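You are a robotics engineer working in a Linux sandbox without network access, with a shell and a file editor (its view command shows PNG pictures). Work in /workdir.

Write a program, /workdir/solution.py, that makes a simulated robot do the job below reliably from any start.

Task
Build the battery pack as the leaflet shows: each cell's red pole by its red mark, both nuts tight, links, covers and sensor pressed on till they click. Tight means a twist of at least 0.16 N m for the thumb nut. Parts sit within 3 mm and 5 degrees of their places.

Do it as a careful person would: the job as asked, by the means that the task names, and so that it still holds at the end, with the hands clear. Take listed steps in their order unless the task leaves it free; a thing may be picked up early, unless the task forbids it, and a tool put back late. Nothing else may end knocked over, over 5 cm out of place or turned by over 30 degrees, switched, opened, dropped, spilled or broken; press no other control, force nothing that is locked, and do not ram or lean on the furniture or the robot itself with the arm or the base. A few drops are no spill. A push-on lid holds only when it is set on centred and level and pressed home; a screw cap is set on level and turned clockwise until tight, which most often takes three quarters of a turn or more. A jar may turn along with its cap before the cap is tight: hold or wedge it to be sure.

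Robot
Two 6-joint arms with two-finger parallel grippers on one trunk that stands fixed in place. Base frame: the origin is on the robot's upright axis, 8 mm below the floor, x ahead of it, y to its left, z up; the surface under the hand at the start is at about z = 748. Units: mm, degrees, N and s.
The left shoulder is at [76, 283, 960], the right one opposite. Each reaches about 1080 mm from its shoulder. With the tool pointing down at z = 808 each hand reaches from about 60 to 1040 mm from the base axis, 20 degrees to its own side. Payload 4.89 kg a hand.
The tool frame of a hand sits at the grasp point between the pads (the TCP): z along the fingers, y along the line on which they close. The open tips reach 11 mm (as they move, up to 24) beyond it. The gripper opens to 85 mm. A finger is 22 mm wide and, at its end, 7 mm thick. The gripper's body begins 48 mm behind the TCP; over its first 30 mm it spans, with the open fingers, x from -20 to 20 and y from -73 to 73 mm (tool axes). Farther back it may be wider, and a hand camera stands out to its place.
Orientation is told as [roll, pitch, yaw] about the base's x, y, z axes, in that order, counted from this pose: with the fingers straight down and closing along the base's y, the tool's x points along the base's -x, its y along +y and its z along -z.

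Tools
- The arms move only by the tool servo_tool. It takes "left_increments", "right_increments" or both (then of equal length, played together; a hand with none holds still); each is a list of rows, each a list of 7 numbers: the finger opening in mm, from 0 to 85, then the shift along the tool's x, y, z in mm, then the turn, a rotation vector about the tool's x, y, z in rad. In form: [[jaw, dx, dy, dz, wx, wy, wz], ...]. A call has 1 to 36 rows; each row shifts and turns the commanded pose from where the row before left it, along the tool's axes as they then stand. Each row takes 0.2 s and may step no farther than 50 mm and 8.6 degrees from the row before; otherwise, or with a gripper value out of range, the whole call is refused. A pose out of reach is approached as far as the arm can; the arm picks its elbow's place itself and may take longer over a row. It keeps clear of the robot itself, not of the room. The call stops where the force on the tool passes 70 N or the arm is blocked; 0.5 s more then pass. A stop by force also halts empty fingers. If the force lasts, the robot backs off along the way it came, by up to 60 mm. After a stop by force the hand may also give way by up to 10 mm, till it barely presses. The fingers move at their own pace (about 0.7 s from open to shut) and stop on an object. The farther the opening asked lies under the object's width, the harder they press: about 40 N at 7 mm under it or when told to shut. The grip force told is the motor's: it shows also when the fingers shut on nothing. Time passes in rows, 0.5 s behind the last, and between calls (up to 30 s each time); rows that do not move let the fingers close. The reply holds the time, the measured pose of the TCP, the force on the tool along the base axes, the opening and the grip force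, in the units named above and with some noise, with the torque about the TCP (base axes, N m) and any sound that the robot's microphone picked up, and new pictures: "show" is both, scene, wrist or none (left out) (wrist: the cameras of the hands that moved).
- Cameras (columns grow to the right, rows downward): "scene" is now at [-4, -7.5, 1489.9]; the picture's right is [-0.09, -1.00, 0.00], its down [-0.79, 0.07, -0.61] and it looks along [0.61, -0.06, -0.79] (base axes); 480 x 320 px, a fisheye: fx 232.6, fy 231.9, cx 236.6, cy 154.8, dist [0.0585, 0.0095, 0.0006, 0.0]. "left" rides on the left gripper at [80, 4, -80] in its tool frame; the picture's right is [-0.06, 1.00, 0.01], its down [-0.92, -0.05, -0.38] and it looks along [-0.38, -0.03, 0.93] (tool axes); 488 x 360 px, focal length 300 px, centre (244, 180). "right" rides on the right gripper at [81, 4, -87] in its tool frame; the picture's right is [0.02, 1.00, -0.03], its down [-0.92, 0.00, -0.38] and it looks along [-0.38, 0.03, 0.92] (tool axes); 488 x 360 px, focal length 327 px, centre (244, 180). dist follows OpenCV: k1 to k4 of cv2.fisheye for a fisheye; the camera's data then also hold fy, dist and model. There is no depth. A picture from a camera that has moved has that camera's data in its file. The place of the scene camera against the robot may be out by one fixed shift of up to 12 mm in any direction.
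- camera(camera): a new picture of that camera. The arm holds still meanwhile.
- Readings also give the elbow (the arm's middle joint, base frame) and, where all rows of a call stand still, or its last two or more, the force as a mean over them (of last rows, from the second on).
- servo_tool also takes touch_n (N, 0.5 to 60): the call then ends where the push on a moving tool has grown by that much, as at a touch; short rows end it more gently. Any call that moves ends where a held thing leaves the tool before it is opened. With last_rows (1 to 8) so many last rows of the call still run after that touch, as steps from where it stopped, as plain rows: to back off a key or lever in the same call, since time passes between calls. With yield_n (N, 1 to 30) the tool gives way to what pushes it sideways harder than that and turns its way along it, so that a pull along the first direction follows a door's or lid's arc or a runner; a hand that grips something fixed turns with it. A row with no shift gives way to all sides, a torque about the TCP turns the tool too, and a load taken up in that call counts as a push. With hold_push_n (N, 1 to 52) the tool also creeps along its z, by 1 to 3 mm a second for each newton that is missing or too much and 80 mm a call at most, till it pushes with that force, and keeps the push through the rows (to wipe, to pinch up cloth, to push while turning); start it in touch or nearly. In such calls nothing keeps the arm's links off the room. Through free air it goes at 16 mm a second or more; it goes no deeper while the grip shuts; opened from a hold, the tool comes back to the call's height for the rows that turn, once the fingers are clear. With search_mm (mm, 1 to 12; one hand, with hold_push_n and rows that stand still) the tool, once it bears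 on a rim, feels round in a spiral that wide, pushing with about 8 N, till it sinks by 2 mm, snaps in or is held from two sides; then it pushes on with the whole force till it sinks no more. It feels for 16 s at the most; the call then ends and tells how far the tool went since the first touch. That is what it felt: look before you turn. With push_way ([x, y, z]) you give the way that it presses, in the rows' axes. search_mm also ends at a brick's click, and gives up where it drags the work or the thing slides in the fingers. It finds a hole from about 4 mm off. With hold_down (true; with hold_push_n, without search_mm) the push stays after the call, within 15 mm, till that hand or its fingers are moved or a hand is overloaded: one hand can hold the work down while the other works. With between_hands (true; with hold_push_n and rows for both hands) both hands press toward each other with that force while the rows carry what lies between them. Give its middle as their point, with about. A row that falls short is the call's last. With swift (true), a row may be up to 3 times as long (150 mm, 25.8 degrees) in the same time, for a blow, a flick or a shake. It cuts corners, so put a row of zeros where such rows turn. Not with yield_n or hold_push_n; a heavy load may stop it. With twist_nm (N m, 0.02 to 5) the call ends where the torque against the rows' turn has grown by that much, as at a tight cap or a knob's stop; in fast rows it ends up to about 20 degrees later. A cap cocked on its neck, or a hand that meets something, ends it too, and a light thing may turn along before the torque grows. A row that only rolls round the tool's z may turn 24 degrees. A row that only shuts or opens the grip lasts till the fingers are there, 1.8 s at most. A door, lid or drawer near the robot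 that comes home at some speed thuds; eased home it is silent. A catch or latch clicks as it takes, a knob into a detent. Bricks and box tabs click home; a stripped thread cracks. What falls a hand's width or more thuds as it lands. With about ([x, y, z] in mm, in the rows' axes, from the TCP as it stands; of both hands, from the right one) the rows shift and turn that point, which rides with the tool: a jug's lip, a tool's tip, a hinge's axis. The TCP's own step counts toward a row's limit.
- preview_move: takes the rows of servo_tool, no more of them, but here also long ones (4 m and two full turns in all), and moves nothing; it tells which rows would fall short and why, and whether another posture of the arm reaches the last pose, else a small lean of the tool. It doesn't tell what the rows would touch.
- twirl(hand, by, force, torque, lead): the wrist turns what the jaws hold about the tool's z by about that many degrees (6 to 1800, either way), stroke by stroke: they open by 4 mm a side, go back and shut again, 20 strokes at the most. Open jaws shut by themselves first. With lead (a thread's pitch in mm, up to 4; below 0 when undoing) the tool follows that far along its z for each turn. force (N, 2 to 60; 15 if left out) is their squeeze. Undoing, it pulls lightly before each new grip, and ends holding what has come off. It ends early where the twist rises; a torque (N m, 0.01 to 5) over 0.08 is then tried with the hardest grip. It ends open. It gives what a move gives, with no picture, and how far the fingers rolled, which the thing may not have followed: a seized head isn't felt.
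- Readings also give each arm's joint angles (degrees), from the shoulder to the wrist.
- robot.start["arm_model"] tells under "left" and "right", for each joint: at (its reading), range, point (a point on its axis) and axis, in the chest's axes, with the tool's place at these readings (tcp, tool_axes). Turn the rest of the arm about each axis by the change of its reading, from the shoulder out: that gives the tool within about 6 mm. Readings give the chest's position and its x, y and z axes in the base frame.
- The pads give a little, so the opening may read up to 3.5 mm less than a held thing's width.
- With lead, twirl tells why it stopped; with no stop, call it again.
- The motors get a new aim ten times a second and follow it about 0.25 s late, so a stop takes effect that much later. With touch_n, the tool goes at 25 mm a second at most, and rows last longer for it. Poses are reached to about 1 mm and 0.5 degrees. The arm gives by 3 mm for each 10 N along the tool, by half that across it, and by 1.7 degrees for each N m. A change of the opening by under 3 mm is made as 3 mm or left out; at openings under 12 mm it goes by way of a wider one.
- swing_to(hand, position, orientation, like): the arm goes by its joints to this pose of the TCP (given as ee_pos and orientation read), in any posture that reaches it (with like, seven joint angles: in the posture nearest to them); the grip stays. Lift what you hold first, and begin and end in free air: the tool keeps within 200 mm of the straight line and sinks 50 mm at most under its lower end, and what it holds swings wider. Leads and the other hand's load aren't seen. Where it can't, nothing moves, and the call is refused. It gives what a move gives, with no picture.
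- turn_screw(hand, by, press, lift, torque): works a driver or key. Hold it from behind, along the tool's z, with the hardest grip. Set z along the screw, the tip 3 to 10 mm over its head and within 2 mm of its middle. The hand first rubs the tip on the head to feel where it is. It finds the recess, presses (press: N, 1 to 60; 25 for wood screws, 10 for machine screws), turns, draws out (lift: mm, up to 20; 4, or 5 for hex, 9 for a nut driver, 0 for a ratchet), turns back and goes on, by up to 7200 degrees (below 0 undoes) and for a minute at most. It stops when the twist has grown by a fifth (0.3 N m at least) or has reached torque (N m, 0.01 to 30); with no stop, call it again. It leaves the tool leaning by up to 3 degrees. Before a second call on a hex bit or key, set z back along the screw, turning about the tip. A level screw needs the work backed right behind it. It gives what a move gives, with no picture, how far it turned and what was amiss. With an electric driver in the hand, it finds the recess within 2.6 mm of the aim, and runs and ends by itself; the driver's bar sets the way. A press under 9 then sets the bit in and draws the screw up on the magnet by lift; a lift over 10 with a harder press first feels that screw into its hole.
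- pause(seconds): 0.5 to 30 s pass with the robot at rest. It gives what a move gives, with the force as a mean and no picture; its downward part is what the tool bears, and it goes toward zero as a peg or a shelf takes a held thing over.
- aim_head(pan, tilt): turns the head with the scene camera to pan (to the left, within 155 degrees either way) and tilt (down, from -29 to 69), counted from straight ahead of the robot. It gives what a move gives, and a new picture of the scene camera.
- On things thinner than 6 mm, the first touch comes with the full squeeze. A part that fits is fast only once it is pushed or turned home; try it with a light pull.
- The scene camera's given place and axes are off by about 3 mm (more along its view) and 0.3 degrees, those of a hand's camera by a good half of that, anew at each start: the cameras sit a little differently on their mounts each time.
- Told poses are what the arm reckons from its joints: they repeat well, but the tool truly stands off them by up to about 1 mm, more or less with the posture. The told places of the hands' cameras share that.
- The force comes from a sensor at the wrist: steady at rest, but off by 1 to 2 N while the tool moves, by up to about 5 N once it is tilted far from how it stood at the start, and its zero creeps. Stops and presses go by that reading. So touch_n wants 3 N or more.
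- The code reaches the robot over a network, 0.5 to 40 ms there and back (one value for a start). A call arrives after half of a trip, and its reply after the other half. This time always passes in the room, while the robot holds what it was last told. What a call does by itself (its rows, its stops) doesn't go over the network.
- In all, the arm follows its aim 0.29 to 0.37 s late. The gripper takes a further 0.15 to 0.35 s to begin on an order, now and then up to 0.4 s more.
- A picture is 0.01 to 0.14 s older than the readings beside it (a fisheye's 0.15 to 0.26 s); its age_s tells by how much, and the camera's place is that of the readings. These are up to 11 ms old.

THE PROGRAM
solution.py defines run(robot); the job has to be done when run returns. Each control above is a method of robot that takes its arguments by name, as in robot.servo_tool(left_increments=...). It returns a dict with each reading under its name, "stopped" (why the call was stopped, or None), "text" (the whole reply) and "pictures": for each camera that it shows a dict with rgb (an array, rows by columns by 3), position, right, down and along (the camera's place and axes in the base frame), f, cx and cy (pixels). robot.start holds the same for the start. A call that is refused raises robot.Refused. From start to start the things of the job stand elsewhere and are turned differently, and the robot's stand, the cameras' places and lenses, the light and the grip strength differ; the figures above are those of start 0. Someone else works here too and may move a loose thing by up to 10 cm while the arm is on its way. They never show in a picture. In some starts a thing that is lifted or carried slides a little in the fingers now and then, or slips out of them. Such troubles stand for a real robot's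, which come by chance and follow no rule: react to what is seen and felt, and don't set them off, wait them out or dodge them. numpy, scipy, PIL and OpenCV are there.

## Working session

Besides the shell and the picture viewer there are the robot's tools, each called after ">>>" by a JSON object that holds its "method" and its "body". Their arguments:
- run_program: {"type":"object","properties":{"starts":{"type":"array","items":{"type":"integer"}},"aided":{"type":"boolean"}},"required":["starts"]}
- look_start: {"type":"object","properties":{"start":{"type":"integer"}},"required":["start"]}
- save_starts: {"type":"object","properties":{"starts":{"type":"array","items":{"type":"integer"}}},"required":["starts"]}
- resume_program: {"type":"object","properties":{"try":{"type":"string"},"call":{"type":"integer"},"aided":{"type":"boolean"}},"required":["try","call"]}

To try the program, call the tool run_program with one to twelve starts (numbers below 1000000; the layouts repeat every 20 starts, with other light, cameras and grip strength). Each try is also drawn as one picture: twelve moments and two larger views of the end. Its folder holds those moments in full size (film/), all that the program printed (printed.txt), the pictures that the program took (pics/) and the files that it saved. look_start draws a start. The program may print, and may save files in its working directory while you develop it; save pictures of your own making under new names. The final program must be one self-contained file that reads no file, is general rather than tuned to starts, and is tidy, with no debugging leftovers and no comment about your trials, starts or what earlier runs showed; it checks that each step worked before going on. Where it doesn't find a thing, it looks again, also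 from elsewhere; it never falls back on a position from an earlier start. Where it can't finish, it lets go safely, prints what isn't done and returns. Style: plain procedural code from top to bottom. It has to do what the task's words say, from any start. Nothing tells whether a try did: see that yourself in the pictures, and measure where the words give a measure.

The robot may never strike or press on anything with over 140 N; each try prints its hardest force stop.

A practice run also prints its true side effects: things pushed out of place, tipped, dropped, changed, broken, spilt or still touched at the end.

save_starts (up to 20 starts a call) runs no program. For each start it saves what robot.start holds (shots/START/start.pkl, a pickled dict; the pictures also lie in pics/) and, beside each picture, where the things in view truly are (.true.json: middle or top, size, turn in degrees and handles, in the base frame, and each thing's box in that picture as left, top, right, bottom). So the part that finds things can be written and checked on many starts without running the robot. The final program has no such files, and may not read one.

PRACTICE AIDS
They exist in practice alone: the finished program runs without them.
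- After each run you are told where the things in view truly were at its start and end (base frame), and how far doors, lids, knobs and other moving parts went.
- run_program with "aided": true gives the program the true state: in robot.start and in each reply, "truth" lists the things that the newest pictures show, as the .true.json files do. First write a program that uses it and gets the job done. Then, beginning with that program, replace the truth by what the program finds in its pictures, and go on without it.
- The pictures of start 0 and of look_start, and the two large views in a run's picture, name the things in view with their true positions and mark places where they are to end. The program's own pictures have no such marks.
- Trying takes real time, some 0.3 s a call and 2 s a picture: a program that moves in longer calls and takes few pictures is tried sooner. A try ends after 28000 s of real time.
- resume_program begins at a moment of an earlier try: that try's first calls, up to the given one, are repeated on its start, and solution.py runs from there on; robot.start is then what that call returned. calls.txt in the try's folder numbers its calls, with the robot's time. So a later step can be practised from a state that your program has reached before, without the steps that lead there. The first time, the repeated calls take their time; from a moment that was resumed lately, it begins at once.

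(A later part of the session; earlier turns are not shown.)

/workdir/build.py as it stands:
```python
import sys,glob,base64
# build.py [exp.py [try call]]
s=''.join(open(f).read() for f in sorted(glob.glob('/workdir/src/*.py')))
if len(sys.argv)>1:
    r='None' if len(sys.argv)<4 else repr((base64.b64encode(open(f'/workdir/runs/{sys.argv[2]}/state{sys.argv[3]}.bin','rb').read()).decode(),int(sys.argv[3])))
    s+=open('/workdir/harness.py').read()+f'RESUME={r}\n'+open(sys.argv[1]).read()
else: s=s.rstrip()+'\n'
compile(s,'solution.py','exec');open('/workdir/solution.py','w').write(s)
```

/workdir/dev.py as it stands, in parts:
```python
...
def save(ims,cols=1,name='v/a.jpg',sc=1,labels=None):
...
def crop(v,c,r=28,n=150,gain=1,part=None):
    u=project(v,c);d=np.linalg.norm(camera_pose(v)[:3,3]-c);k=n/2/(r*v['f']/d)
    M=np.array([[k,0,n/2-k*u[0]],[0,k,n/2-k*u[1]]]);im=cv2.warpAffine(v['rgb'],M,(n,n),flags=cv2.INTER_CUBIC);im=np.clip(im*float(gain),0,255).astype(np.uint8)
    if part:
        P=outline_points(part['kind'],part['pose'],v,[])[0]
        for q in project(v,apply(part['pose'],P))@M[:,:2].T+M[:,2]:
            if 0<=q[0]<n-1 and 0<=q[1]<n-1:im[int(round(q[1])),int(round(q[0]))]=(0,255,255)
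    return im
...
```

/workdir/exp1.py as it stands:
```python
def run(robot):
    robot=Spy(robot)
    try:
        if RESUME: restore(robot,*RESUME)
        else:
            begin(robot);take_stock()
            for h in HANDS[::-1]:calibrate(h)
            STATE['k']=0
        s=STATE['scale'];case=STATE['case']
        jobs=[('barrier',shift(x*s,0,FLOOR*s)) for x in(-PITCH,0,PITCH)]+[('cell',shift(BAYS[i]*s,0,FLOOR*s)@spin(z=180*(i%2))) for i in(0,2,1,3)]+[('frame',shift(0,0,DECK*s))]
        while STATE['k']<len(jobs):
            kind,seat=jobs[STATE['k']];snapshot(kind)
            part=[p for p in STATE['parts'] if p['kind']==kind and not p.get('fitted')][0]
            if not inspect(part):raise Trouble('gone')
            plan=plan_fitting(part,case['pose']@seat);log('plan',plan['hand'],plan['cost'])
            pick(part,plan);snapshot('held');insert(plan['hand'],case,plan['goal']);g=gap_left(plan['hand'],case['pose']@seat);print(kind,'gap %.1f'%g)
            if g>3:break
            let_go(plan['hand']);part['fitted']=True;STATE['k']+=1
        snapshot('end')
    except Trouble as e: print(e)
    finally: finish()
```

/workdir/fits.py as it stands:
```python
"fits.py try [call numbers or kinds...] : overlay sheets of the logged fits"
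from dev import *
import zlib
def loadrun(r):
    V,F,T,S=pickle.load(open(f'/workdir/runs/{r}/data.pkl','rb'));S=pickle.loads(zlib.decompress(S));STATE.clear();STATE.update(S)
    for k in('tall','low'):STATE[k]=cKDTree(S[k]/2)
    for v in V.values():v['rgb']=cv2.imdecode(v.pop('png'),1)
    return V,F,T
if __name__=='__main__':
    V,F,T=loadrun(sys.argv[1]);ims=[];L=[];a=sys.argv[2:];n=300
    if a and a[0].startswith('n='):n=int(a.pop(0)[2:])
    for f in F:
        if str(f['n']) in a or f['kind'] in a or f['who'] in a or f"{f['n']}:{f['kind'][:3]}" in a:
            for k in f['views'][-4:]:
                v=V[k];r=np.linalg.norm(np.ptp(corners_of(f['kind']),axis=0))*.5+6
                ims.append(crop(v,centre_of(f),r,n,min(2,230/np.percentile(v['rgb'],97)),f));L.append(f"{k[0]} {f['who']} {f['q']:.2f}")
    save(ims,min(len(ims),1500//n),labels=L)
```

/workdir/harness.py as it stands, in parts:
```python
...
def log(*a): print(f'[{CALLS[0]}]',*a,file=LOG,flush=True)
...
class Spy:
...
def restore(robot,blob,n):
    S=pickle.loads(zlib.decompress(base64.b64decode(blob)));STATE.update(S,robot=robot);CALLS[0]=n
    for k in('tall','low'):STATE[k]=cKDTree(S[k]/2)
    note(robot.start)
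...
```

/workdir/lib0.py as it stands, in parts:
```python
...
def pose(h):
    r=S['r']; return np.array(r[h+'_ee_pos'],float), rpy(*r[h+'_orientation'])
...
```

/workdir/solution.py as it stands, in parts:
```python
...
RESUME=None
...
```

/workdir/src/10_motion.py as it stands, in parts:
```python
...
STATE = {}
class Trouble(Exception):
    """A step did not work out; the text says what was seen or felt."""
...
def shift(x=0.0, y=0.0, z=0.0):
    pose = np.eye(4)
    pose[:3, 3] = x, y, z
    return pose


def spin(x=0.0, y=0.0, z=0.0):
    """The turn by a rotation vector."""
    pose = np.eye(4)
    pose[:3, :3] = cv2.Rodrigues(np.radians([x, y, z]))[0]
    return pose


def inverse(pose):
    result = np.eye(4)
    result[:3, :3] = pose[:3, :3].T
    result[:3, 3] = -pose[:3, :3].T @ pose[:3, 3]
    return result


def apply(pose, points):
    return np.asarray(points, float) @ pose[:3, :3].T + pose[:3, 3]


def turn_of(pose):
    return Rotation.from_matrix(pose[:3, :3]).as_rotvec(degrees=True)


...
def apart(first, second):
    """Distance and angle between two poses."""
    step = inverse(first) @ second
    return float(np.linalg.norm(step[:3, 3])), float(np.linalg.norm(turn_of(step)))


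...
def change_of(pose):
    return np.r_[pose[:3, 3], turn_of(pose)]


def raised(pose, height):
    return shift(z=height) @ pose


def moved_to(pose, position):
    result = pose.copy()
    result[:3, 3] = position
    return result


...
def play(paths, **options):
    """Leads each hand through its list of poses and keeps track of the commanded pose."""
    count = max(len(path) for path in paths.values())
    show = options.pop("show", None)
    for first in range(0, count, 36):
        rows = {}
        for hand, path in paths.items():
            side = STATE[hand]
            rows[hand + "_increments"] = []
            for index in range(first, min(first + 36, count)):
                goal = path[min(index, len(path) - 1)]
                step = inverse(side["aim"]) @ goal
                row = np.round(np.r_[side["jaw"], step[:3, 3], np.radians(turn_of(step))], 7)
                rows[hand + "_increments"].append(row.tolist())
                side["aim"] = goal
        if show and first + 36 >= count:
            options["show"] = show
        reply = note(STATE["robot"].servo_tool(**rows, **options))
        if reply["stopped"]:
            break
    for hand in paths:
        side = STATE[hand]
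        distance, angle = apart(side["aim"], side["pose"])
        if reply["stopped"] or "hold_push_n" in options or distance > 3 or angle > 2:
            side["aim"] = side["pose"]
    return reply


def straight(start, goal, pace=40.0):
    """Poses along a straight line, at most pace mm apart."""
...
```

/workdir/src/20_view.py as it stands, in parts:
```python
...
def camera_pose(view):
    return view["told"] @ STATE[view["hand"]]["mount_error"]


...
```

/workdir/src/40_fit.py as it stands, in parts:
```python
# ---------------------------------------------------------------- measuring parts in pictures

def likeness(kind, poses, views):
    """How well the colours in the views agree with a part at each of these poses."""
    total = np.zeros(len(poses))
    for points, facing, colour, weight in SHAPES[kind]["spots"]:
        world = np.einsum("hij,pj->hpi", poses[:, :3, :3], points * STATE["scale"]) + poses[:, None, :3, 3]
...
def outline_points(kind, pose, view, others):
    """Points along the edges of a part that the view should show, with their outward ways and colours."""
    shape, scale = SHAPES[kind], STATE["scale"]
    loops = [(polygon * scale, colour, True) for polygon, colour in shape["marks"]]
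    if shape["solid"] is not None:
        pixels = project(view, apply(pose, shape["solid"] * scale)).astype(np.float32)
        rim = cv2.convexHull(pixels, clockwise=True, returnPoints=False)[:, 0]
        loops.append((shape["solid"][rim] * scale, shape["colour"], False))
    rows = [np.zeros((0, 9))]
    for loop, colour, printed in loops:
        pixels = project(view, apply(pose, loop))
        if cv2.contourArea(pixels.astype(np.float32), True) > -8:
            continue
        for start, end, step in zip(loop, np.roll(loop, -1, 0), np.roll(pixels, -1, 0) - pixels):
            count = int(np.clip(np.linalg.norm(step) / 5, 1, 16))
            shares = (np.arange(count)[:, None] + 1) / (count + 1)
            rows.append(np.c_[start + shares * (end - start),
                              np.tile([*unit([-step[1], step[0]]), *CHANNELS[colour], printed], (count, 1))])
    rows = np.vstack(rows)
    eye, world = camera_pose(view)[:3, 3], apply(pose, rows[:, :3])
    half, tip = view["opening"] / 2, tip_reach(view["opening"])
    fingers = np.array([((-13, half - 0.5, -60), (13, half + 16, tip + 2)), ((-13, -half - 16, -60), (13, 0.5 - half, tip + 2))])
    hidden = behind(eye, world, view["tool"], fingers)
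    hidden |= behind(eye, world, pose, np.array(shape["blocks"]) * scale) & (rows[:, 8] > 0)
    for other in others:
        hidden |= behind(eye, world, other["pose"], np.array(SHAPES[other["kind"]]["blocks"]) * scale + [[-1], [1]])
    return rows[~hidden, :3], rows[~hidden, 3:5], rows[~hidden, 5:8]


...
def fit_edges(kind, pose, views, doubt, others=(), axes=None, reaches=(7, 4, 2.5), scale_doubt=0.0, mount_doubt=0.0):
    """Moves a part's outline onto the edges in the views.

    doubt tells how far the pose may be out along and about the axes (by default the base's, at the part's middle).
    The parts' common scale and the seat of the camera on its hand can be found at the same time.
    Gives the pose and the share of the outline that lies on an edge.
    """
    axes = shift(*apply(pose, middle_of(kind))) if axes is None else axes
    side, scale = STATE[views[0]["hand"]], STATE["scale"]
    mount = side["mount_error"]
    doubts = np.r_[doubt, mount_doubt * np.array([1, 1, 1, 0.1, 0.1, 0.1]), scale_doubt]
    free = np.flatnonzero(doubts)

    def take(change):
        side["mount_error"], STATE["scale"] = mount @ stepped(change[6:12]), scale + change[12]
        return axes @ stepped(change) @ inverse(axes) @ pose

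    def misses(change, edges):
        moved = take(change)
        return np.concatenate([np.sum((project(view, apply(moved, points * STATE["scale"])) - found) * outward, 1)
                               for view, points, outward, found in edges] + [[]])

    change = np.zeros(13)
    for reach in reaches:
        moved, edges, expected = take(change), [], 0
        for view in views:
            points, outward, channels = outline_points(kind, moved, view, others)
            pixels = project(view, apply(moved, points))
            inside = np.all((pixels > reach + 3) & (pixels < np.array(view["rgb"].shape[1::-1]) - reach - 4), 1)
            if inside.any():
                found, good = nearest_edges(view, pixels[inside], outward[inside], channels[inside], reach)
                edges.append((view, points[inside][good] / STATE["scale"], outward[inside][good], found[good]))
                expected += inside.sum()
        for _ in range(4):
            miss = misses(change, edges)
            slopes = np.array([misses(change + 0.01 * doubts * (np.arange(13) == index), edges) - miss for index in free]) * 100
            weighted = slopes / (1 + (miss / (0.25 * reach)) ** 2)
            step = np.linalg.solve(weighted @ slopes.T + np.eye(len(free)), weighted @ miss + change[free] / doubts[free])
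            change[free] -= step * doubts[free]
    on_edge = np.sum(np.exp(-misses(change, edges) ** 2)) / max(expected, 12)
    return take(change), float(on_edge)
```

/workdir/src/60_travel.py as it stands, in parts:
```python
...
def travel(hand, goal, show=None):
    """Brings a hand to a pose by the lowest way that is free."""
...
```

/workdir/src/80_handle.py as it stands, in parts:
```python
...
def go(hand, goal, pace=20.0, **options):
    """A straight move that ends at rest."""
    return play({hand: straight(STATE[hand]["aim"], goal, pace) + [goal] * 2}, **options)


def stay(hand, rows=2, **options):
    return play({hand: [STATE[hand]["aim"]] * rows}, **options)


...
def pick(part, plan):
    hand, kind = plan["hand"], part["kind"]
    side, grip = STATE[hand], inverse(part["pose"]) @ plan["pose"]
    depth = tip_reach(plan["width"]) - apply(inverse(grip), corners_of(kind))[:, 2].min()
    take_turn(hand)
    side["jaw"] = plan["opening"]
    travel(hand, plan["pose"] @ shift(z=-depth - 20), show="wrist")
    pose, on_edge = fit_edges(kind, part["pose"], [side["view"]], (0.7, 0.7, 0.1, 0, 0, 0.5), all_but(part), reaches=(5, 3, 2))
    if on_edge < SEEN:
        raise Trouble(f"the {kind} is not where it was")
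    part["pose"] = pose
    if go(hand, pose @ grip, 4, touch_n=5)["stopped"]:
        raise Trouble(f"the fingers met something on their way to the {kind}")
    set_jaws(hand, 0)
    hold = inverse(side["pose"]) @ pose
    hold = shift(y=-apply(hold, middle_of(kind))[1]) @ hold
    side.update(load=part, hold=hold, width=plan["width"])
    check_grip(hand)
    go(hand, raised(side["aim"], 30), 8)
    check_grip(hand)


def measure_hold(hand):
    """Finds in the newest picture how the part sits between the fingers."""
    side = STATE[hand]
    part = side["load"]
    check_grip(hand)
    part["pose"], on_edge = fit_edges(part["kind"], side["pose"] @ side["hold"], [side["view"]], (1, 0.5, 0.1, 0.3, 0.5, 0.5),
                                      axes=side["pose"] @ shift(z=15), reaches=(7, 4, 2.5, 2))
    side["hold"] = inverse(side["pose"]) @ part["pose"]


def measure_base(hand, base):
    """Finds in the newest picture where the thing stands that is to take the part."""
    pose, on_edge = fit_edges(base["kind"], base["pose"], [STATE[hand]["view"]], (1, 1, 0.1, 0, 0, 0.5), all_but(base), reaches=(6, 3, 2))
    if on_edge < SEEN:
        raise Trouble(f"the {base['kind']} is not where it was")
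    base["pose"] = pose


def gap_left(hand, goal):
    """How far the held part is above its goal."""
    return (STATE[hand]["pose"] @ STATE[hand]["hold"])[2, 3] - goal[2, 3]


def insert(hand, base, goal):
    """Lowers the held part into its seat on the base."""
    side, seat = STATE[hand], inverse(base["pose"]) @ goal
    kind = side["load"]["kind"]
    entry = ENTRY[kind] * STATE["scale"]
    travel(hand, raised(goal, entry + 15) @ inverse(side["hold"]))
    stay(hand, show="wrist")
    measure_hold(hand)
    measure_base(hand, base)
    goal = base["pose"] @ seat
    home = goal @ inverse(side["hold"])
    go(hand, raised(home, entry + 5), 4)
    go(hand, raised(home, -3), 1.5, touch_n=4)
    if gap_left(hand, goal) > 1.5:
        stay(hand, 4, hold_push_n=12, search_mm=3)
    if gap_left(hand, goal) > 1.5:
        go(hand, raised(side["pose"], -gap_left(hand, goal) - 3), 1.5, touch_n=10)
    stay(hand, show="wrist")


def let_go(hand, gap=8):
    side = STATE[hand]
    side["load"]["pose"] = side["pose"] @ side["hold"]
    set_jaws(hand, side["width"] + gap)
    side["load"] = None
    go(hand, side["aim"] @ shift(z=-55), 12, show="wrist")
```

View /workdir/v/a.jpg

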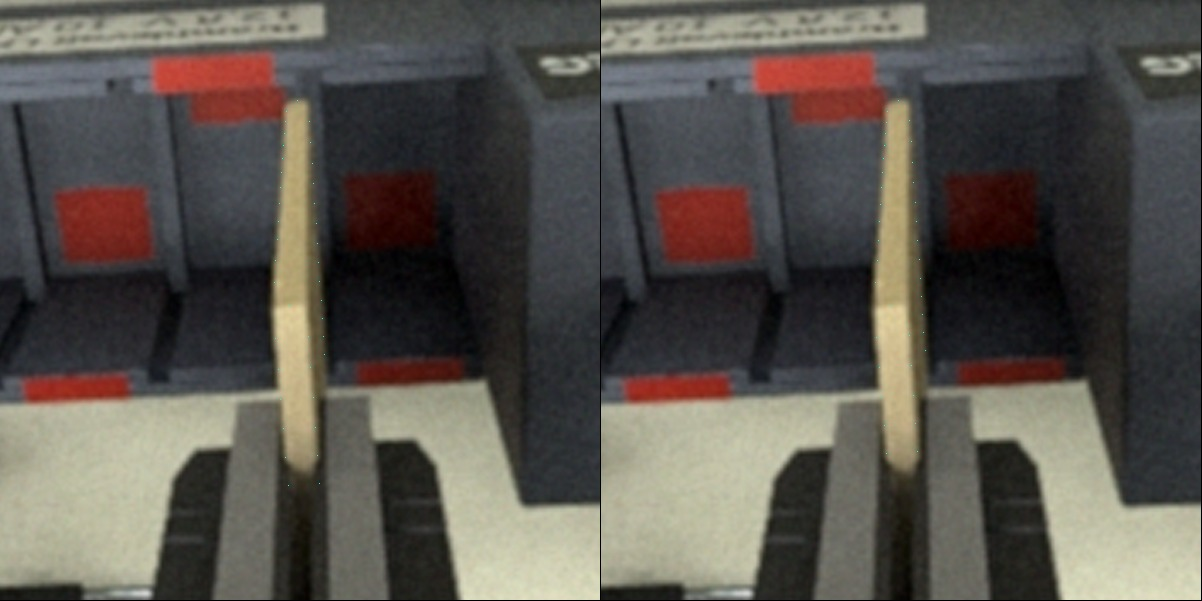

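```bash
cd /workdir
python - <<'E'
s=open('src/40_fit.py').read()
s=s.replace("count = int(np.clip(np.linalg.norm(step) / 5, 1, 16))","count = int(np.clip(1.15 * np.linalg.norm(step) ** 0.5, 1, 16))")
s=s.replace("0.1, 0.1, 0.1]), scale_doubt]","0.1, 0.1, 0.1]), scale_doubt, BLUR_DOUBT]")
s=s.replace("for view, points, outward, found in edges] + [[]])","for view, points, outward, found in edges] + [[]]) + change[13]")
s=s.replace("np.zeros(13)","np.zeros(14)").replace("np.arange(13)","np.arange(14)")
s=s.replace('''parts in pictures

''','''parts in pictures

BLUR_DOUBT = 0.3


''')
open('src/40_fit.py','w').write(s)
s=open('src/80_handle.py').read()
s=s.replace('''def stay(hand''','''def go_exactly(hand, goal):
    """Steers by the measured pose. The arm ignores tiny steps, so each correction comes in from a little above."""
    side = STATE[hand]
    for _ in range(6):
        side["aim"] = side["pose"]
        detour = raised(goal, 3) @ spin(z=1)
        if play({hand: straight(side["aim"], detour, 6) + [goal] * 3})["stopped"]:
            raise Trouble(f"the {hand} hand met something")
        if np.linalg.norm((side["pose"] - goal)[:2, 3]) < 0.2 and apart(side["pose"], goal)[1] < 0.2:
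            break


def stay(hand''')
s=s.replace('''    if go(hand, pose @ grip, 4, touch_n=5)''','''    side["aim"] = side["pose"]
    if go(hand, pose @ grip, 4, touch_n=5)''')
s=s.replace('''def measure_hold(hand):''','''def measure_hold(hand, doubt):''').replace('''[side["view"]], (1, 0.5, 0.1, 0.3, 0.5, 0.5),''','''[side["view"]], doubt,''').replace("reaches=(7, 4, 2.5, 2))\n    side[\"hold\"]","reaches=(14, 8, 4, 2.5, 2))\n    side[\"hold\"]")
a=s.index("    travel(hand, raised(goal, entry + 15)");b=s.index("def let_go")
s=s[:a]+'''    travel(hand, raised(goal, entry + 20) @ inverse(side["hold"]), show="wrist")
    measure_hold(hand, (0.3, 0.5, 6, 0.1, 0.5, 0.3))
    measure_base(hand, base)
    goal = base["pose"] @ seat
    for attempt in range(3):
        home = goal @ inverse(side["hold"])
        go_exactly(hand, raised(home, entry + 5))
        go(hand, raised(home, -4), 1.5, touch_n=4, show="wrist")
        if gap_left(hand, goal) < 4:
            break
        if abs(gap_left(hand, goal) - entry) < 6:
            side["hold"] = inverse(side["pose"]) @ raised(side["pose"] @ side["hold"], entry + 0.7 - gap_left(hand, goal))
        measure_hold(hand, (2, 0.5, 0.1, 0.1, 1, 0.3))
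    if gap_left(hand, goal) > 4:
        stay(hand, 4, hold_push_n=12, search_mm=2, show="wrist")
        go(hand, raised(side["pose"], -gap_left(hand, goal) - 3), 1.5, touch_n=10)


'''+s[b:]
open('src/80_handle.py','w').write(s)
E
python - <<'E'
from fits import *
V,F,T=loadrun('014_start0')
f=[f for f in F if f['who']=='measure_hold'][0];v=V[47,'left'];A=v['tool']@shift(z=15);ims=[]
for d in [(.3,.5,6,.1,.5,.3),(2,.5,6,.1,.5,.3),(3,.5,6,.3,3,.5)]:
    p,q=fit_edges('barrier',f['before'],[v],d,axes=A,reaches=(14,8,4,2.5,2));print(q,change_of(inverse(A)@p@inverse(f['before'])@A))
E
python build.py exp1.py
```

```text
0.7694901227244338 [ 0.03 -0.52  5.13 -0.02 -0.29 -0.12]
0.7668416395191261 [ 0.56 -0.47  4.21 -0.02 -0.32 -0.11]
0.8280097156659996 [ 2.19 -0.26  0.75 -0.11 -1.33 -0.24]
```

>>> {"method": "run_program", "body": {"starts": [0,1,2,4], "aided": true}}

```text
start 0: the program ran to its end; ended at 285 s after 69 calls; force stops 0; side effects: pk barrier2 is still touched; picture: runs/016_start0/film.png
truly, at the start (base frame, mm): prismatic cell middle [713.0, 130.0, 793.0], turned -71.0 degrees; prismatic cell middle [473.0, 89.0, 793.0], turned -116.0 degrees; prismatic cell middle [702.0, 271.0, 793.0], turned 66.0 degrees; prismatic cell middle [607.0, 364.0, 793.0], turned 93.0 degrees; heat barrier middle [773.0, 305.0, 783.0], turned -86.0 degrees; heat barrier middle [776.0, 261.0, 783.0], turned -86.0 degrees; heat barrier middle [779.0, 217.0, 783.0], turned -86.0 degrees; top frame middle [581.0, -174.0, 751.0], turned -105.0 degrees; thumb nut middle [679.0, -181.0, 755.0], turned -115.0 degrees; thumb nut middle [782.0, -239.0, 755.0], turned 26.0 degrees; cell link middle [771.0, -99.0, 755.0], turned -91.0 degrees; cell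 link middle [834.0, -200.0, 755.0], turned 140.0 degrees; cell link middle [911.0, -336.0, 755.0], turned 111.0 degrees; pole cover middle [807.0, -370.0, 756.0], turned 135.0 degrees; temperature sensor middle [868.0, -28.0, 754.0], turned -58.0 degrees; paper towel roll middle [638.0, -437.0, 863.0], turned -131.0 degrees
truly, at the end (base frame, mm): prismatic cell middle [713.0, 130.0, 793.0], turned -71.0 degrees; prismatic cell middle [473.0, 89.0, 793.0], turned -116.0 degrees; prismatic cell middle [702.0, 271.0, 793.0], turned 66.0 degrees; prismatic cell middle [607.0, 364.0, 793.0], turned 93.0 degrees; heat barrier middle [773.0, 305.0, 783.0], turned -86.0 degrees; heat barrier middle [776.0, 261.0, 783.0], turned -86.0 degrees; heat barrier middle [690.0, 5.0, 823.0], turned -86.0 degrees; top frame middle [581.0, -174.0, 751.0], turned -105.0 degrees; thumb nut middle [679.0, -181.0, 755.0], turned -115.0 degrees; thumb nut middle [782.0, -239.0, 755.0], turned 26.0 degrees; cell link middle [771.0, -99.0, 755.0], turned -91.0 degrees; cell link middle [834.0, -200.0, 755.0], turned 140.0 degrees; cell link middle [911.0, -336.0, 755.0], turned 111.0 degrees; pole cover middle [807.0, -370.0, 756.0], turned 135.0 degrees; pack case middle [689.0, -25.0, 793.0], turned -86.0 degrees; leaflet middle [1046.0, 2.0, 878.0], turned -77.0 degrees
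barrier gap 40.5

start 1: the program ran to its end; ended at 276 s after 68 calls; force stops 0; side effects: pk barrier1 is still touched; picture: runs/016_start1/film.png
truly, at the start (base frame, mm): prismatic cell middle [495.0, 101.0, 773.0], turned 120.0 degrees; prismatic cell middle [640.0, 245.0, 773.0], turned -154.0 degrees; prismatic cell middle [574.0, 218.0, 773.0], turned 62.0 degrees; prismatic cell middle [719.0, 415.0, 773.0], turned 102.0 degrees; heat barrier middle [733.0, 331.0, 764.0], turned -86.0 degrees; heat barrier middle [736.0, 291.0, 764.0], turned -86.0 degrees; heat barrier middle [738.0, 247.0, 764.0], turned -86.0 degrees; top frame middle [565.0, -300.0, 733.0], turned -78.0 degrees; thumb nut middle [756.0, -153.0, 737.0], turned -56.0 degrees; thumb nut middle [719.0, -288.0, 737.0], turned 11.0 degrees; cell link middle [814.0, -352.0, 737.0], turned -131.0 degrees; cell link middle [869.0, -129.0, 737.0], turned -56.0 degrees; cell link middle [824.0, -273.0, 737.0], turned -45.0 degrees; pole cover middle [733.0, -74.0, 738.0], turned -62.0 degrees; pole cover middle [734.0, -196.0, 738.0], turned -57.0 degrees; temperature sensor middle [765.0, 41.0, 736.0], turned -179.0 degrees
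truly, at the end (base frame, mm): prismatic cell middle [495.0, 101.0, 773.0], turned 120.0 degrees; prismatic cell middle [640.0, 245.0, 773.0], turned -154.0 degrees; prismatic cell middle [574.0, 218.0, 773.0], turned 62.0 degrees; heat barrier middle [733.0, 331.0, 764.0], turned -86.0 degrees; heat barrier middle [651.0, 33.0, 801.0], turned -86.0 degrees; top frame middle [565.0, -300.0, 733.0], turned -78.0 degrees; thumb nut middle [756.0, -153.0, 737.0], turned -56.0 degrees; thumb nut middle [719.0, -288.0, 737.0], turned 11.0 degrees; cell link middle [814.0, -352.0, 737.0], turned -131.0 degrees; cell link middle [869.0, -129.0, 737.0], turned -56.0 degrees; cell link middle [824.0, -273.0, 737.0], turned -45.0 degrees; pole cover middle [733.0, -74.0, 738.0], turned -62.0 degrees; pole cover middle [734.0, -196.0, 738.0], turned -57.0 degrees; pack case middle [649.0, 4.0, 773.0], turned -87.0 degrees; leaflet middle [1003.0, 68.0, 854.0], turned -76.0 degrees; foam pad carton middle [945.0, 343.0, 762.0], turned 7.0 degrees
barrier gap 38.6

start 2: the program ran to its end; ended at 262 s after 68 calls; force stops 0; side effects: pk barrier0 is still touched; picture: runs/016_start2/film.png
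truly, at the start (base frame, mm): prismatic cell middle [470.0, 86.0, 793.0], turned 96.0 degrees; prismatic cell middle [455.0, 162.0, 793.0], turned -132.0 degrees; prismatic cell middle [589.0, 333.0, 793.0], turned 134.0 degrees; prismatic cell middle [448.0, 352.0, 793.0], turned 125.0 degrees; heat barrier middle [711.0, 328.0, 783.0], turned -84.0 degrees; heat barrier middle [715.0, 283.0, 783.0], turned -84.0 degrees; heat barrier middle [720.0, 238.0, 783.0], turned -84.0 degrees; top frame middle [512.0, -174.0, 750.0], turned -96.0 degrees; thumb nut middle [729.0, -128.0, 755.0], turned -123.0 degrees; thumb nut middle [708.0, -274.0, 755.0], turned -5.0 degrees; cell link middle [839.0, -163.0, 754.0], turned 174.0 degrees; cell link middle [843.0, -288.0, 754.0], turned 2.0 degrees; cell link middle [860.0, -350.0, 754.0], turned 78.0 degrees; pole cover middle [752.0, -288.0, 755.0], turned -78.0 degrees; pole cover middle [810.0, -447.0, 755.0], turned -15.0 degrees; temperature sensor middle [764.0, 57.0, 753.0], turned 6.0 degrees
truly, at the end (base frame, mm): prismatic cell middle [470.0, 86.0, 793.0], turned 96.0 degrees; prismatic cell middle [455.0, 162.0, 793.0], turned -132.0 degrees; prismatic cell middle [589.0, 333.0, 793.0], turned 134.0 degrees; prismatic cell middle [448.0, 352.0, 793.0], turned 125.0 degrees; heat barrier middle [637.0, 26.0, 789.0], turned -84.0 degrees; heat barrier middle [715.0, 283.0, 783.0], turned -84.0 degrees; heat barrier middle [720.0, 238.0, 783.0], turned -84.0 degrees; top frame middle [512.0, -174.0, 750.0], turned -96.0 degrees; thumb nut middle [729.0, -128.0, 755.0], turned -123.0 degrees; thumb nut middle [708.0, -274.0, 755.0], turned -5.0 degrees; cell link middle [839.0, -163.0, 754.0], turned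 174.0 degrees; cell link middle [843.0, -288.0, 754.0], turned 2.0 degrees; cell link middle [860.0, -350.0, 754.0], turned 78.0 degrees; pole cover middle [752.0, -288.0, 755.0], turned -78.0 degrees; pole cover middle [810.0, -447.0, 755.0], turned -15.0 degrees; pack case middle [640.0, -6.0, 793.0], turned -84.0 degrees
barrier gap 6.6

start 4: the program ran to its end; ended at 281 s after 64 calls; force stops 0; side effects: pk barrier1 is still touched; picture: runs/016_start4/film.png
truly, at the start (base frame, mm): prismatic cell middle [622.0, 100.0, 785.0], turned 111.0 degrees; prismatic cell middle [722.0, 60.0, 785.0], turned 172.0 degrees; prismatic cell middle [611.0, 217.0, 785.0], turned -71.0 degrees; prismatic cell middle [686.0, 388.0, 785.0], turned 50.0 degrees; heat barrier middle [819.0, 198.0, 776.0], turned -95.0 degrees; heat barrier middle [815.0, 155.0, 776.0], turned -95.0 degrees; heat barrier middle [811.0, 114.0, 776.0], turned -95.0 degrees; top frame middle [547.0, -280.0, 745.0], turned -107.0 degrees; thumb nut middle [693.0, -256.0, 749.0], turned -115.0 degrees; thumb nut middle [798.0, -278.0, 749.0], turned 130.0 degrees; cell link middle [864.0, -286.0, 749.0], turned 23.0 degrees; cell link middle [869.0, -380.0, 749.0], turned -5.0 degrees; cell link middle [790.0, -502.0, 749.0], turned -107.0 degrees; pole cover middle [750.0, -424.0, 750.0], turned 102.0 degrees; pole cover middle [893.0, -434.0, 750.0], turned 60.0 degrees; temperature sensor middle [859.0, -87.0, 748.0], turned 25.0 degrees
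truly, at the end (base frame, mm): prismatic cell middle [622.0, 100.0, 785.0], turned 111.0 degrees; prismatic cell middle [722.0, 60.0, 785.0], turned 172.0 degrees; heat barrier middle [687.0, -84.0, 782.0], turned -95.0 degrees; heat barrier middle [811.0, 114.0, 776.0], turned -95.0 degrees; top frame middle [547.0, -280.0, 745.0], turned -107.0 degrees; thumb nut middle [693.0, -256.0, 749.0], turned -115.0 degrees; thumb nut middle [798.0, -278.0, 749.0], turned 130.0 degrees; cell link middle [864.0, -286.0, 749.0], turned 23.0 degrees; cell link middle [869.0, -380.0, 749.0], turned -5.0 degrees; cell link middle [790.0, -502.0, 749.0], turned -107.0 degrees; pole cover middle [750.0, -424.0, 750.0], turned 102.0 degrees; pole cover middle [893.0, -434.0, 750.0], turned 60.0 degrees; temperature sensor middle [859.0, -87.0, 748.0], turned 25.0 degrees; pack case middle [685.0, -113.0, 785.0], turned -95.0 degrees; leaflet middle [1052.0, -167.0, 867.0], turned -87.0 degrees; water bottle middle [565.0, -546.0, 838.0], turned -105.0 degrees
barrier gap 4.5
```

```bash
cd /workdir && cat > lg.sh <<'E'
#!/bin/bash
# lg.sh try from [to] : log lines of these calls, shortened
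awk -v a=$2 -v b=${3:-99999} '{n=substr($1,2,length($1)-2)+0; if(n>=a&&n<=b)print}' /workdir/runs/$1/log.txt | sed -e "s/{'show': 'wrist'}/P/; s/, 'show': 'wrist'//; s/ t=[0-9.]*//; s/STOP:stopped in row \([0-9]*\) ([a-z]* hand): the force on the tool changed.*/TOUCH \1/; s/  */ /g; s/, /,/g" | cut -c1-${W:-230}
E
chmod +x lg.sh; ./lg.sh 016_start0 46 | grep -v "^\[5[5-9]\|^\[6[0-5]"; echo; ./lg.sh 016_start2 42 | grep -v go_exactly;  echo; ./lg.sh 016_start4 42 | grep -v go_exactly; echo;  ./lg.sh 016_start1 42 | grep -v go_exactly
```

```text
[46] insert>travel l 22 P [687.2,6.4,881.3] F [-0.8,0.5,0.3] T [-0.05,-0.13,0.01] w 3.2 34.7 
[46] fit measure_hold barrier on_edge 0.86 moved [ 0. -0.19 -0.49] [-0.01 -0.1 -0.12] at [687.1 6.04 813.8 ] yaw 93.7 tilt 0.2
[46] fit measure_base case on_edge 0.90 moved [-0.11 0.03 0.08] [0. 0. 0.02] at [689.88 -24.92 747.64] yaw -86.2 tilt 0.0
[47] insert>go_exactly l 6 [687.7,5.9,864.1] F [-0.3,-0.5,-0.1] T [0.08,-0.04,0.02] w 3.2 34.9 
[48] insert>go_exactly l 4 [687.8,6.7,864.9] F [-0.4,-0.3,0.1] T [0.06,-0.04,0.0] w 3.2 34.9 
[49] insert>go_exactly l 4 [687.3,7.1,864.8] F [-0.3,-0.1,-0.6] T [0.03,-0.05,0.02] w 3.2 34.8 
[50] insert>go_exactly l 4 [688.0,6.1,864.8] F [-0.7,-0.5,-0.9] T [0.07,-0.11,0.01] w 3.2 35.2 
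[51] insert>go_exactly l 4 [687.7,6.8,864.3] F [-0.3,-0.2,-0.6] T [0.03,-0.05,0.0] w 3.2 34.9 
[52] insert>go_exactly l 4 [687.6,5.8,865.1] F [0.5,0.0,-0.3] T [0.01,0.07,0.02] w 3.2 34.3 
[53] insert l 35 {'touch_n': 4} [687.9,6.2,825.1] F [-0.9,-0.2,0.6] T [0.05,-0.16,0.01] w 3.2 35.3 TOUCH 30
[53] fit measure_hold barrier on_edge 0.57 moved [0.88 0.1 0. ] [0.01 0.3 0.05] at [686.76 5.98 757.61] yaw 93.8 tilt 0.3
[54] insert>go_exactly l 11 [688.6,6.5,864.3] F [-0.8,-0.4,-0.7] T [0.07,-0.12,0.0] w 3.2 34.9 
[66] insert>go_exactly l 4 [688.7,6.2,865.3] F [-0.2,-0.3,-0.4] T [0.06,-0.03,0.0] w 3.2 35.3 
[67] insert l 35 {'touch_n': 4} [688.6,6.0,858.9] F [0.1,-0.3,0.8] T [0.04,-0.03,0.01] w 3.2 35.3 TOUCH 8
[67] fit measure_hold barrier on_edge 0.79 moved [-0.04 0.26 0. ] [ 0. -1.16 -0.01] at [688.92 6.25 792.89] yaw 93.8 tilt 1.2
[68] insert l 4 {'hold_push_n': 12,'search_mm': 2} [689.5,4.6,858.5] F [0.1,1.5,7.4] T [0.19,-0.26,0.06] w 3.2 35.1 the left tool went since the first touch: [0.8,-1.3,-0.5]
[69] insert l 31 {'touch_n': 10} [689.7,4.5,858.7] F [0.4,-0.6,0.3] T [0.09,-0.05,0.02] w 3.2 35.3 TOUCH 5
[69] === snapshot end

[42] pick l 13 {'touch_n': 5} [710.2,327.1,818.5] F [0.0,0.3,-0.3] T [-0.06,0.01,0.0] w 19.3 0.0 
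[43] pick>set_jaws l 2 [710.3,327.1,818.5] F [-0.2,0.0,-0.1] T [-0.04,-0.02,0.01] w 3.2 55.7 
[44] pick l 6 [710.4,327.2,848.3] F [0.8,0.3,-1.3] T [-0.07,0.11,-0.02] w 3.2 55.7 
[44] === snapshot held
[45] insert>travel l 25 P [635.2,25.3,881.5] F [0.6,0.4,0.2] T [-0.07,0.09,-0.01] w 3.2 55.5 
[45] fit measure_hold barrier on_edge 0.83 moved [ 0.15 -0.06 -1.16] [-0.04 -0.13 0.09] at [635.25 24.96 813.67] yaw 95.3 tilt 0.3
[45] fit measure_base case on_edge 0.89 moved [0.01 0.18 0.01] [ 0. 0. -0.] at [638.67 -6.88 746.39] yaw -84.3 tilt 0.0
[52] insert l 36 {'touch_n': 4} [635.5,24.8,824.7] F [0.3,0.4,0.5] T [-0.03,0.04,0.01] w 3.2 55.9 TOUCH 30
[52] fit measure_hold barrier on_edge 0.68 moved [ 1.74 -0.17 0.01] [-0.01 1.64 0.03] at [632.41 24.45 756.88] yaw 95.8 tilt 1.4
[59] insert l 36 {'touch_n': 4} [637.0,24.9,858.9] F [-0.2,-0.1,0.9] T [0.02,-0.08,0.01] w 3.2 55.9 TOUCH 7
[59] fit measure_hold barrier on_edge 0.85 moved [-0.02 -0. -0. ] [-0.02 -1.24 0.07] at [636.7 24.62 792.29] yaw 95.5 tilt 1.2
[66] insert l 36 {'touch_n': 4} [637.2,24.8,859.2] F [0.1,0.2,0.6] T [-0.1,-0.02,0.01] w 3.2 56.0 TOUCH 6
[66] fit measure_hold barrier on_edge 0.91 moved [-0.68 -0.11 0.01] [-0.02 -0.87 0.08] at [637. 24.21 792.29] yaw 95.6 tilt 0.9
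[67] insert l 4 {'hold_push_n': 12,'search_mm': 2} [635.5,25.4,824.6] F [0.0,1.0,0.5] T [-0.09,0.08,0.0] w 3.2 55.9 STOP:stopped in row 4 (left hand): it sank and bears again,or is held from two sides; the comm the left tool went 
[68] insert l 9 {'touch_n': 10} [635.8,25.4,824.6] F [0.3,0.8,0.6] T [-0.16,0.06,-0.01] w 3.2 55.7 TOUCH 5
[68] === snapshot end

[42] pick>travel l 32 P [814.1,153.5,850.7] F [-0.2,-0.4,0.2] T [0.03,-0.04,0.0] w 18.7 0.0 
[42] fit pick barrier on_edge 0.64 moved [ 0.12 -0.53 0. ] [0. 0. 0.12] at [814.48 155.04 745.49] yaw -95.1 tilt 1.3
[43] pick l 12 {'touch_n': 5} [814.7,153.5,811.2] F [0.1,0.0,0.2] T [-0.01,0.02,0.0] w 18.7 0.0 
[44] pick>set_jaws l 2 [814.7,153.5,811.2] F [-0.3,0.1,0.5] T [-0.02,-0.04,0.01] w 3.2 60.6 
[45] pick l 6 [814.2,153.6,841.4] F [1.2,0.4,0.0] T [-0.06,0.17,-0.01] w 3.2 60.4 
[45] === snapshot held
[46] insert>travel l 23 P [686.4,-83.9,869.5] F [0.4,0.1,0.1] T [-0.03,0.06,0.0] w 3.2 60.5 
[46] fit measure_hold barrier on_edge 0.78 moved [-0.01 -0.15 -0.5 ] [-0.03 -0.24 0.02] at [686.62 -83.71 804.27] yaw -95.5 tilt 0.5
[46] fit measure_base case on_edge 0.85 moved [ 0.13 -0.1 -0.02] [0. 0. 0.01] at [ 684.4 -113.84 742.56] yaw -95.3 tilt 0.0
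[53] insert l 34 {'touch_n': 4} [687.4,-84.2,817.1] F [0.6,-0.3,1.3] T [0.01,0.08,0.0] w 3.2 60.2 TOUCH 29
[53] fit measure_hold barrier on_edge 0.62 moved [ 0.65 -0.16 -0. ] [-0. 0.18 0.06] at [685.84 -84.58 751.88] yaw -95.2 tilt 0.6
[60] insert l 34 {'touch_n': 4} [687.8,-84.7,816.9] F [0.2,0.3,1.3] T [-0.03,0.03,0.01] w 3.2 60.1 TOUCH 29
[60] fit measure_hold barrier on_edge 0.61 moved [-0.37 0.03 -0. ] [-0. 0.19 0.09] at [687.04 -84.77 751.67] yaw -95.2 tilt 0.2
[62] insert l 34 {'touch_n': 4} [687.9,-83.6,816.9] F [0.5,-0.3,1.1] T [0.03,0.06,0.02] w 3.2 60.4 TOUCH 29
[62] fit measure_hold barrier on_edge 0.61 moved [ 0.06 -0.05 -0. ] [0. 0.39 0. ] at [686.83 -83.81 751.68] yaw -95.2 tilt 0.5
[63] insert l 4 {'hold_push_n': 12,'search_mm': 2} [687.4,-83.9,816.7] F [-1.4,0.5,9.9] T [0.03,0.51,-0.02] w 3.2 60.0 the left tool went since the first touch: [-1.0,0.1,-0.1]
[64] insert l 8 {'touch_n': 10} [687.4,-83.7,816.7] F [-0.3,0.0,0.5] T [-0.06,-0.07,-0.01] w 3.2 60.8 TOUCH 5
[64] === snapshot end

[42] pick l 12 {'touch_n': 5} [736.3,293.2,799.5] F [0.6,0.3,-0.3] T [-0.03,0.07,0.0] w 18.8 0.2 
[43] pick>set_jaws l 2 [736.3,292.6,799.6] F [1.2,-2.5,-0.1] T [-0.17,0.09,0.07] w 3.2 68.7 
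[44] pick l 6 [735.9,293.2,829.4] F [0.4,0.1,-0.8] T [0.0,0.04,-0.01] w 3.2 68.4 
[44] === snapshot held
[45] insert>travel l 23 P [647.3,34.1,858.5] F [0.4,0.4,-0.4] T [-0.03,0.04,0.01] w 3.2 68.3 
[45] fit measure_hold barrier on_edge 0.85 moved [ 0. 0.15 -0.52] [ 0. -0.25 0.09] at [646.48 34.08 793.06] yaw 93.1 tilt 0.1
[45] fit measure_base case on_edge 0.91 moved [-0.14 -0.01 -0.03] [ 0. 0. -0.03] at [648.67 4.02 730.32] yaw -86.5 tilt 0.0
[52] insert l 34 {'touch_n': 4} [647.9,33.2,805.0] F [0.2,0.3,0.4] T [-0.06,0.01,-0.01] w 3.2 68.4 TOUCH 28
[52] fit measure_hold barrier on_edge 0.63 moved [ 0.55 0.17 -0. ] [0. 1.02 0.07] at [645.85 33.26 739.58] yaw 93.5 tilt 0.7
[59] insert l 34 {'touch_n': 4} [648.1,33.5,805.4] F [0.3,0.3,0.1] T [-0.04,0.03,0.01] w 3.2 68.2 TOUCH 28
[59] fit measure_hold barrier on_edge 0.70 moved [ 0.27 -0.1 0. ] [-0. 0.93 0.05] at [645.45 33.2 740. ] yaw 93.5 tilt 1.2
[66] insert l 34 {'touch_n': 4} [648.8,33.2,837.2] F [0.2,0.7,0.2] T [-0.1,0.01,-0.02] w 3.2 68.8 TOUCH 8
[66] fit measure_hold barrier on_edge 0.82 moved [0.86 0.06 0. ] [ 0.01 -0.64 0.01] at [647.31 33.13 773.41] yaw 93.8 tilt 0.7
[67] insert l 4 {'hold_push_n': 12,'search_mm': 2} [650.4,32.3,837.0] F [1.1,2.8,7.6] T [-0.01,-0.13,0.05] w 3.2 68.9 the left tool went since the first touch: [1.5,-0.9,-0.1]
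[68] insert l 30 {'touch_n': 10} [650.1,32.2,837.1] F [0.2,1.2,1.3] T [-0.17,0.05,0.01] w 3.2 68.3 TOUCH 6
[68] === snapshot end
```

```bash
cd /workdir && cat > exp2.py <<'E'
def run(robot):
    robot=Spy(robot);restore(robot,*RESUME);h='left';S=STATE[h];D=[];R=np.random.default_rng(1)
    def mv(tag,path,**k):
        play({h:path},**k);D.append((tag,np.r_[S['aim'][:3,3]-g[:3,3],turn_of(inverse(g)@S['aim'])],np.r_[S['pose'][:3,3]-g[:3,3],turn_of(inverse(g)@S['pose'])]))
    g=moved_to(S['aim'],(690,5,930))@spin(z=30);travel(h,g)
    for i in range(50):mv('rand',[shift(*R.uniform(-3,3,3))@g]*3)
    for i in range(12):mv('ret',[shift(*R.uniform(-5,5,3))@g]*2+[g]*3)
    for i in range(24):p=shift(.15*i,0,0)@g;mv('hop',[raised(p,4)]*2+[p]*3)
    for i in range(24):mv('creep',[shift(0,.15*i,0)@g]*3)
    for i in range(24):mv('ramp',[shift(0,.15*i,-2*i)@g]*3)
    for i in range(20):mv('rot',[g@spin(*R.uniform(-1,1,3))]*3)
    for i in range(12):mv('rcreep',[g@spin(x=.1*i)]*3)
    pickle.dump(D,open('d.pkl','wb'))
E
python build.py exp2.py 014_start0 45; python - <<'E'
from fits import *
V,F,T=loadrun('016_start2');c=STATE['case']['pose']
ims=[]
for k in [k for k in V if 26<=k[0]<=39][:]:
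    v=V[k];e=apply(inverse(c),camera_pose(v)[:3,3])
    if abs(e[0])>50: ims.append(crop(v,apply(c,(0,0,8)),45,500,2.5))
save(ims[:3],3)
E
```

```text
(no output)
```

View /workdir/v/a.jpg

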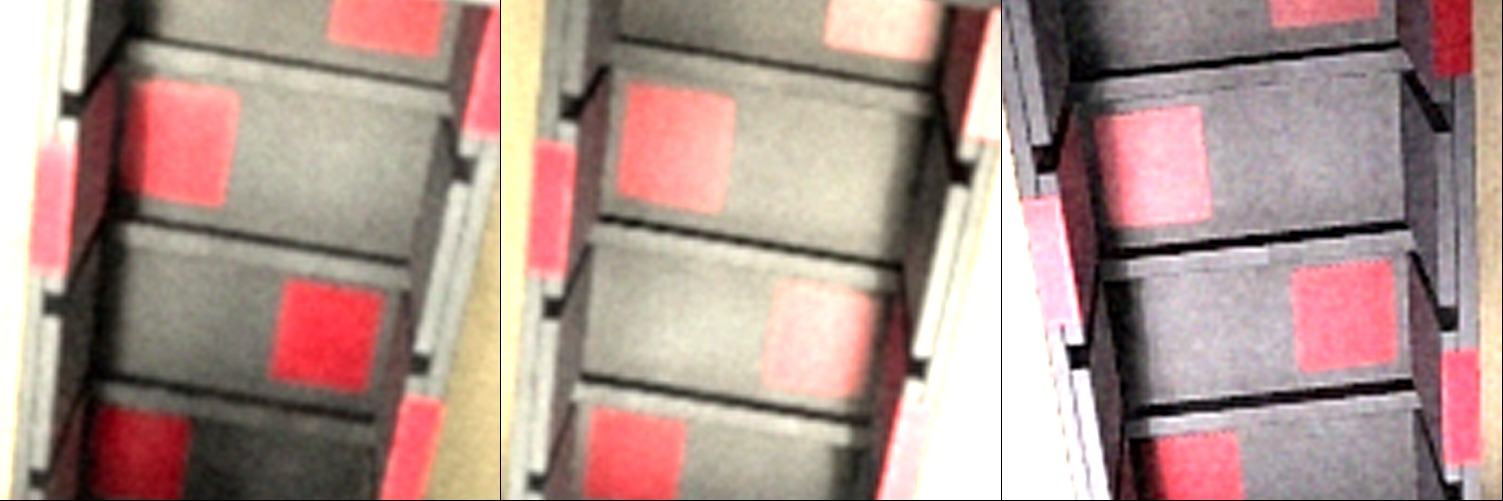

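>>> {"method": "resume_program", "body": {"try": "014_start0", "call": 45}}

```text
start 0: the program ran to its end; ended at 445 s after 167 calls; force stops 0; side effects: pk barrier2 is still touched; picture: runs/017_start0/film.png
truly, at the start (base frame, mm): prismatic cell middle [713.0, 130.0, 793.0], turned -71.0 degrees; prismatic cell middle [473.0, 89.0, 793.0], turned -116.0 degrees; prismatic cell middle [702.0, 271.0, 793.0], turned 66.0 degrees; prismatic cell middle [607.0, 364.0, 793.0], turned 93.0 degrees; heat barrier middle [773.0, 305.0, 783.0], turned -86.0 degrees; heat barrier middle [776.0, 261.0, 783.0], turned -86.0 degrees; heat barrier middle [779.0, 217.0, 783.0], turned -86.0 degrees; top frame middle [581.0, -174.0, 751.0], turned -105.0 degrees; thumb nut middle [679.0, -181.0, 755.0], turned -115.0 degrees; thumb nut middle [782.0, -239.0, 755.0], turned 26.0 degrees; cell link middle [771.0, -99.0, 755.0], turned -91.0 degrees; cell link middle [834.0, -200.0, 755.0], turned 140.0 degrees; cell link middle [911.0, -336.0, 755.0], turned 111.0 degrees; pole cover middle [807.0, -370.0, 756.0], turned 135.0 degrees; temperature sensor middle [868.0, -28.0, 754.0], turned -58.0 degrees; paper towel roll middle [638.0, -437.0, 863.0], turned -131.0 degrees
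truly, at the end (base frame, mm): prismatic cell middle [713.0, 130.0, 793.0], turned -71.0 degrees; prismatic cell middle [473.0, 89.0, 793.0], turned -116.0 degrees; prismatic cell middle [702.0, 271.0, 793.0], turned 66.0 degrees; prismatic cell middle [607.0, 364.0, 793.0], turned 93.0 degrees; heat barrier middle [773.0, 305.0, 783.0], turned -86.0 degrees; heat barrier middle [776.0, 261.0, 783.0], turned -86.0 degrees; heat barrier middle [690.0, 4.0, 893.0], turned -117.0 degrees; top frame middle [581.0, -174.0, 751.0], turned -105.0 degrees; thumb nut middle [679.0, -181.0, 755.0], turned -115.0 degrees; thumb nut middle [782.0, -239.0, 755.0], turned 26.0 degrees; cell link middle [771.0, -99.0, 755.0], turned -91.0 degrees; cell link middle [834.0, -200.0, 755.0], turned 140.0 degrees; cell link middle [911.0, -336.0, 755.0], turned 111.0 degrees; pole cover middle [807.0, -370.0, 756.0], turned 135.0 degrees; pack case middle [689.0, -25.0, 793.0], turned -86.0 degrees; leaflet middle [1046.0, 2.0, 878.0], turned -77.0 degrees
```

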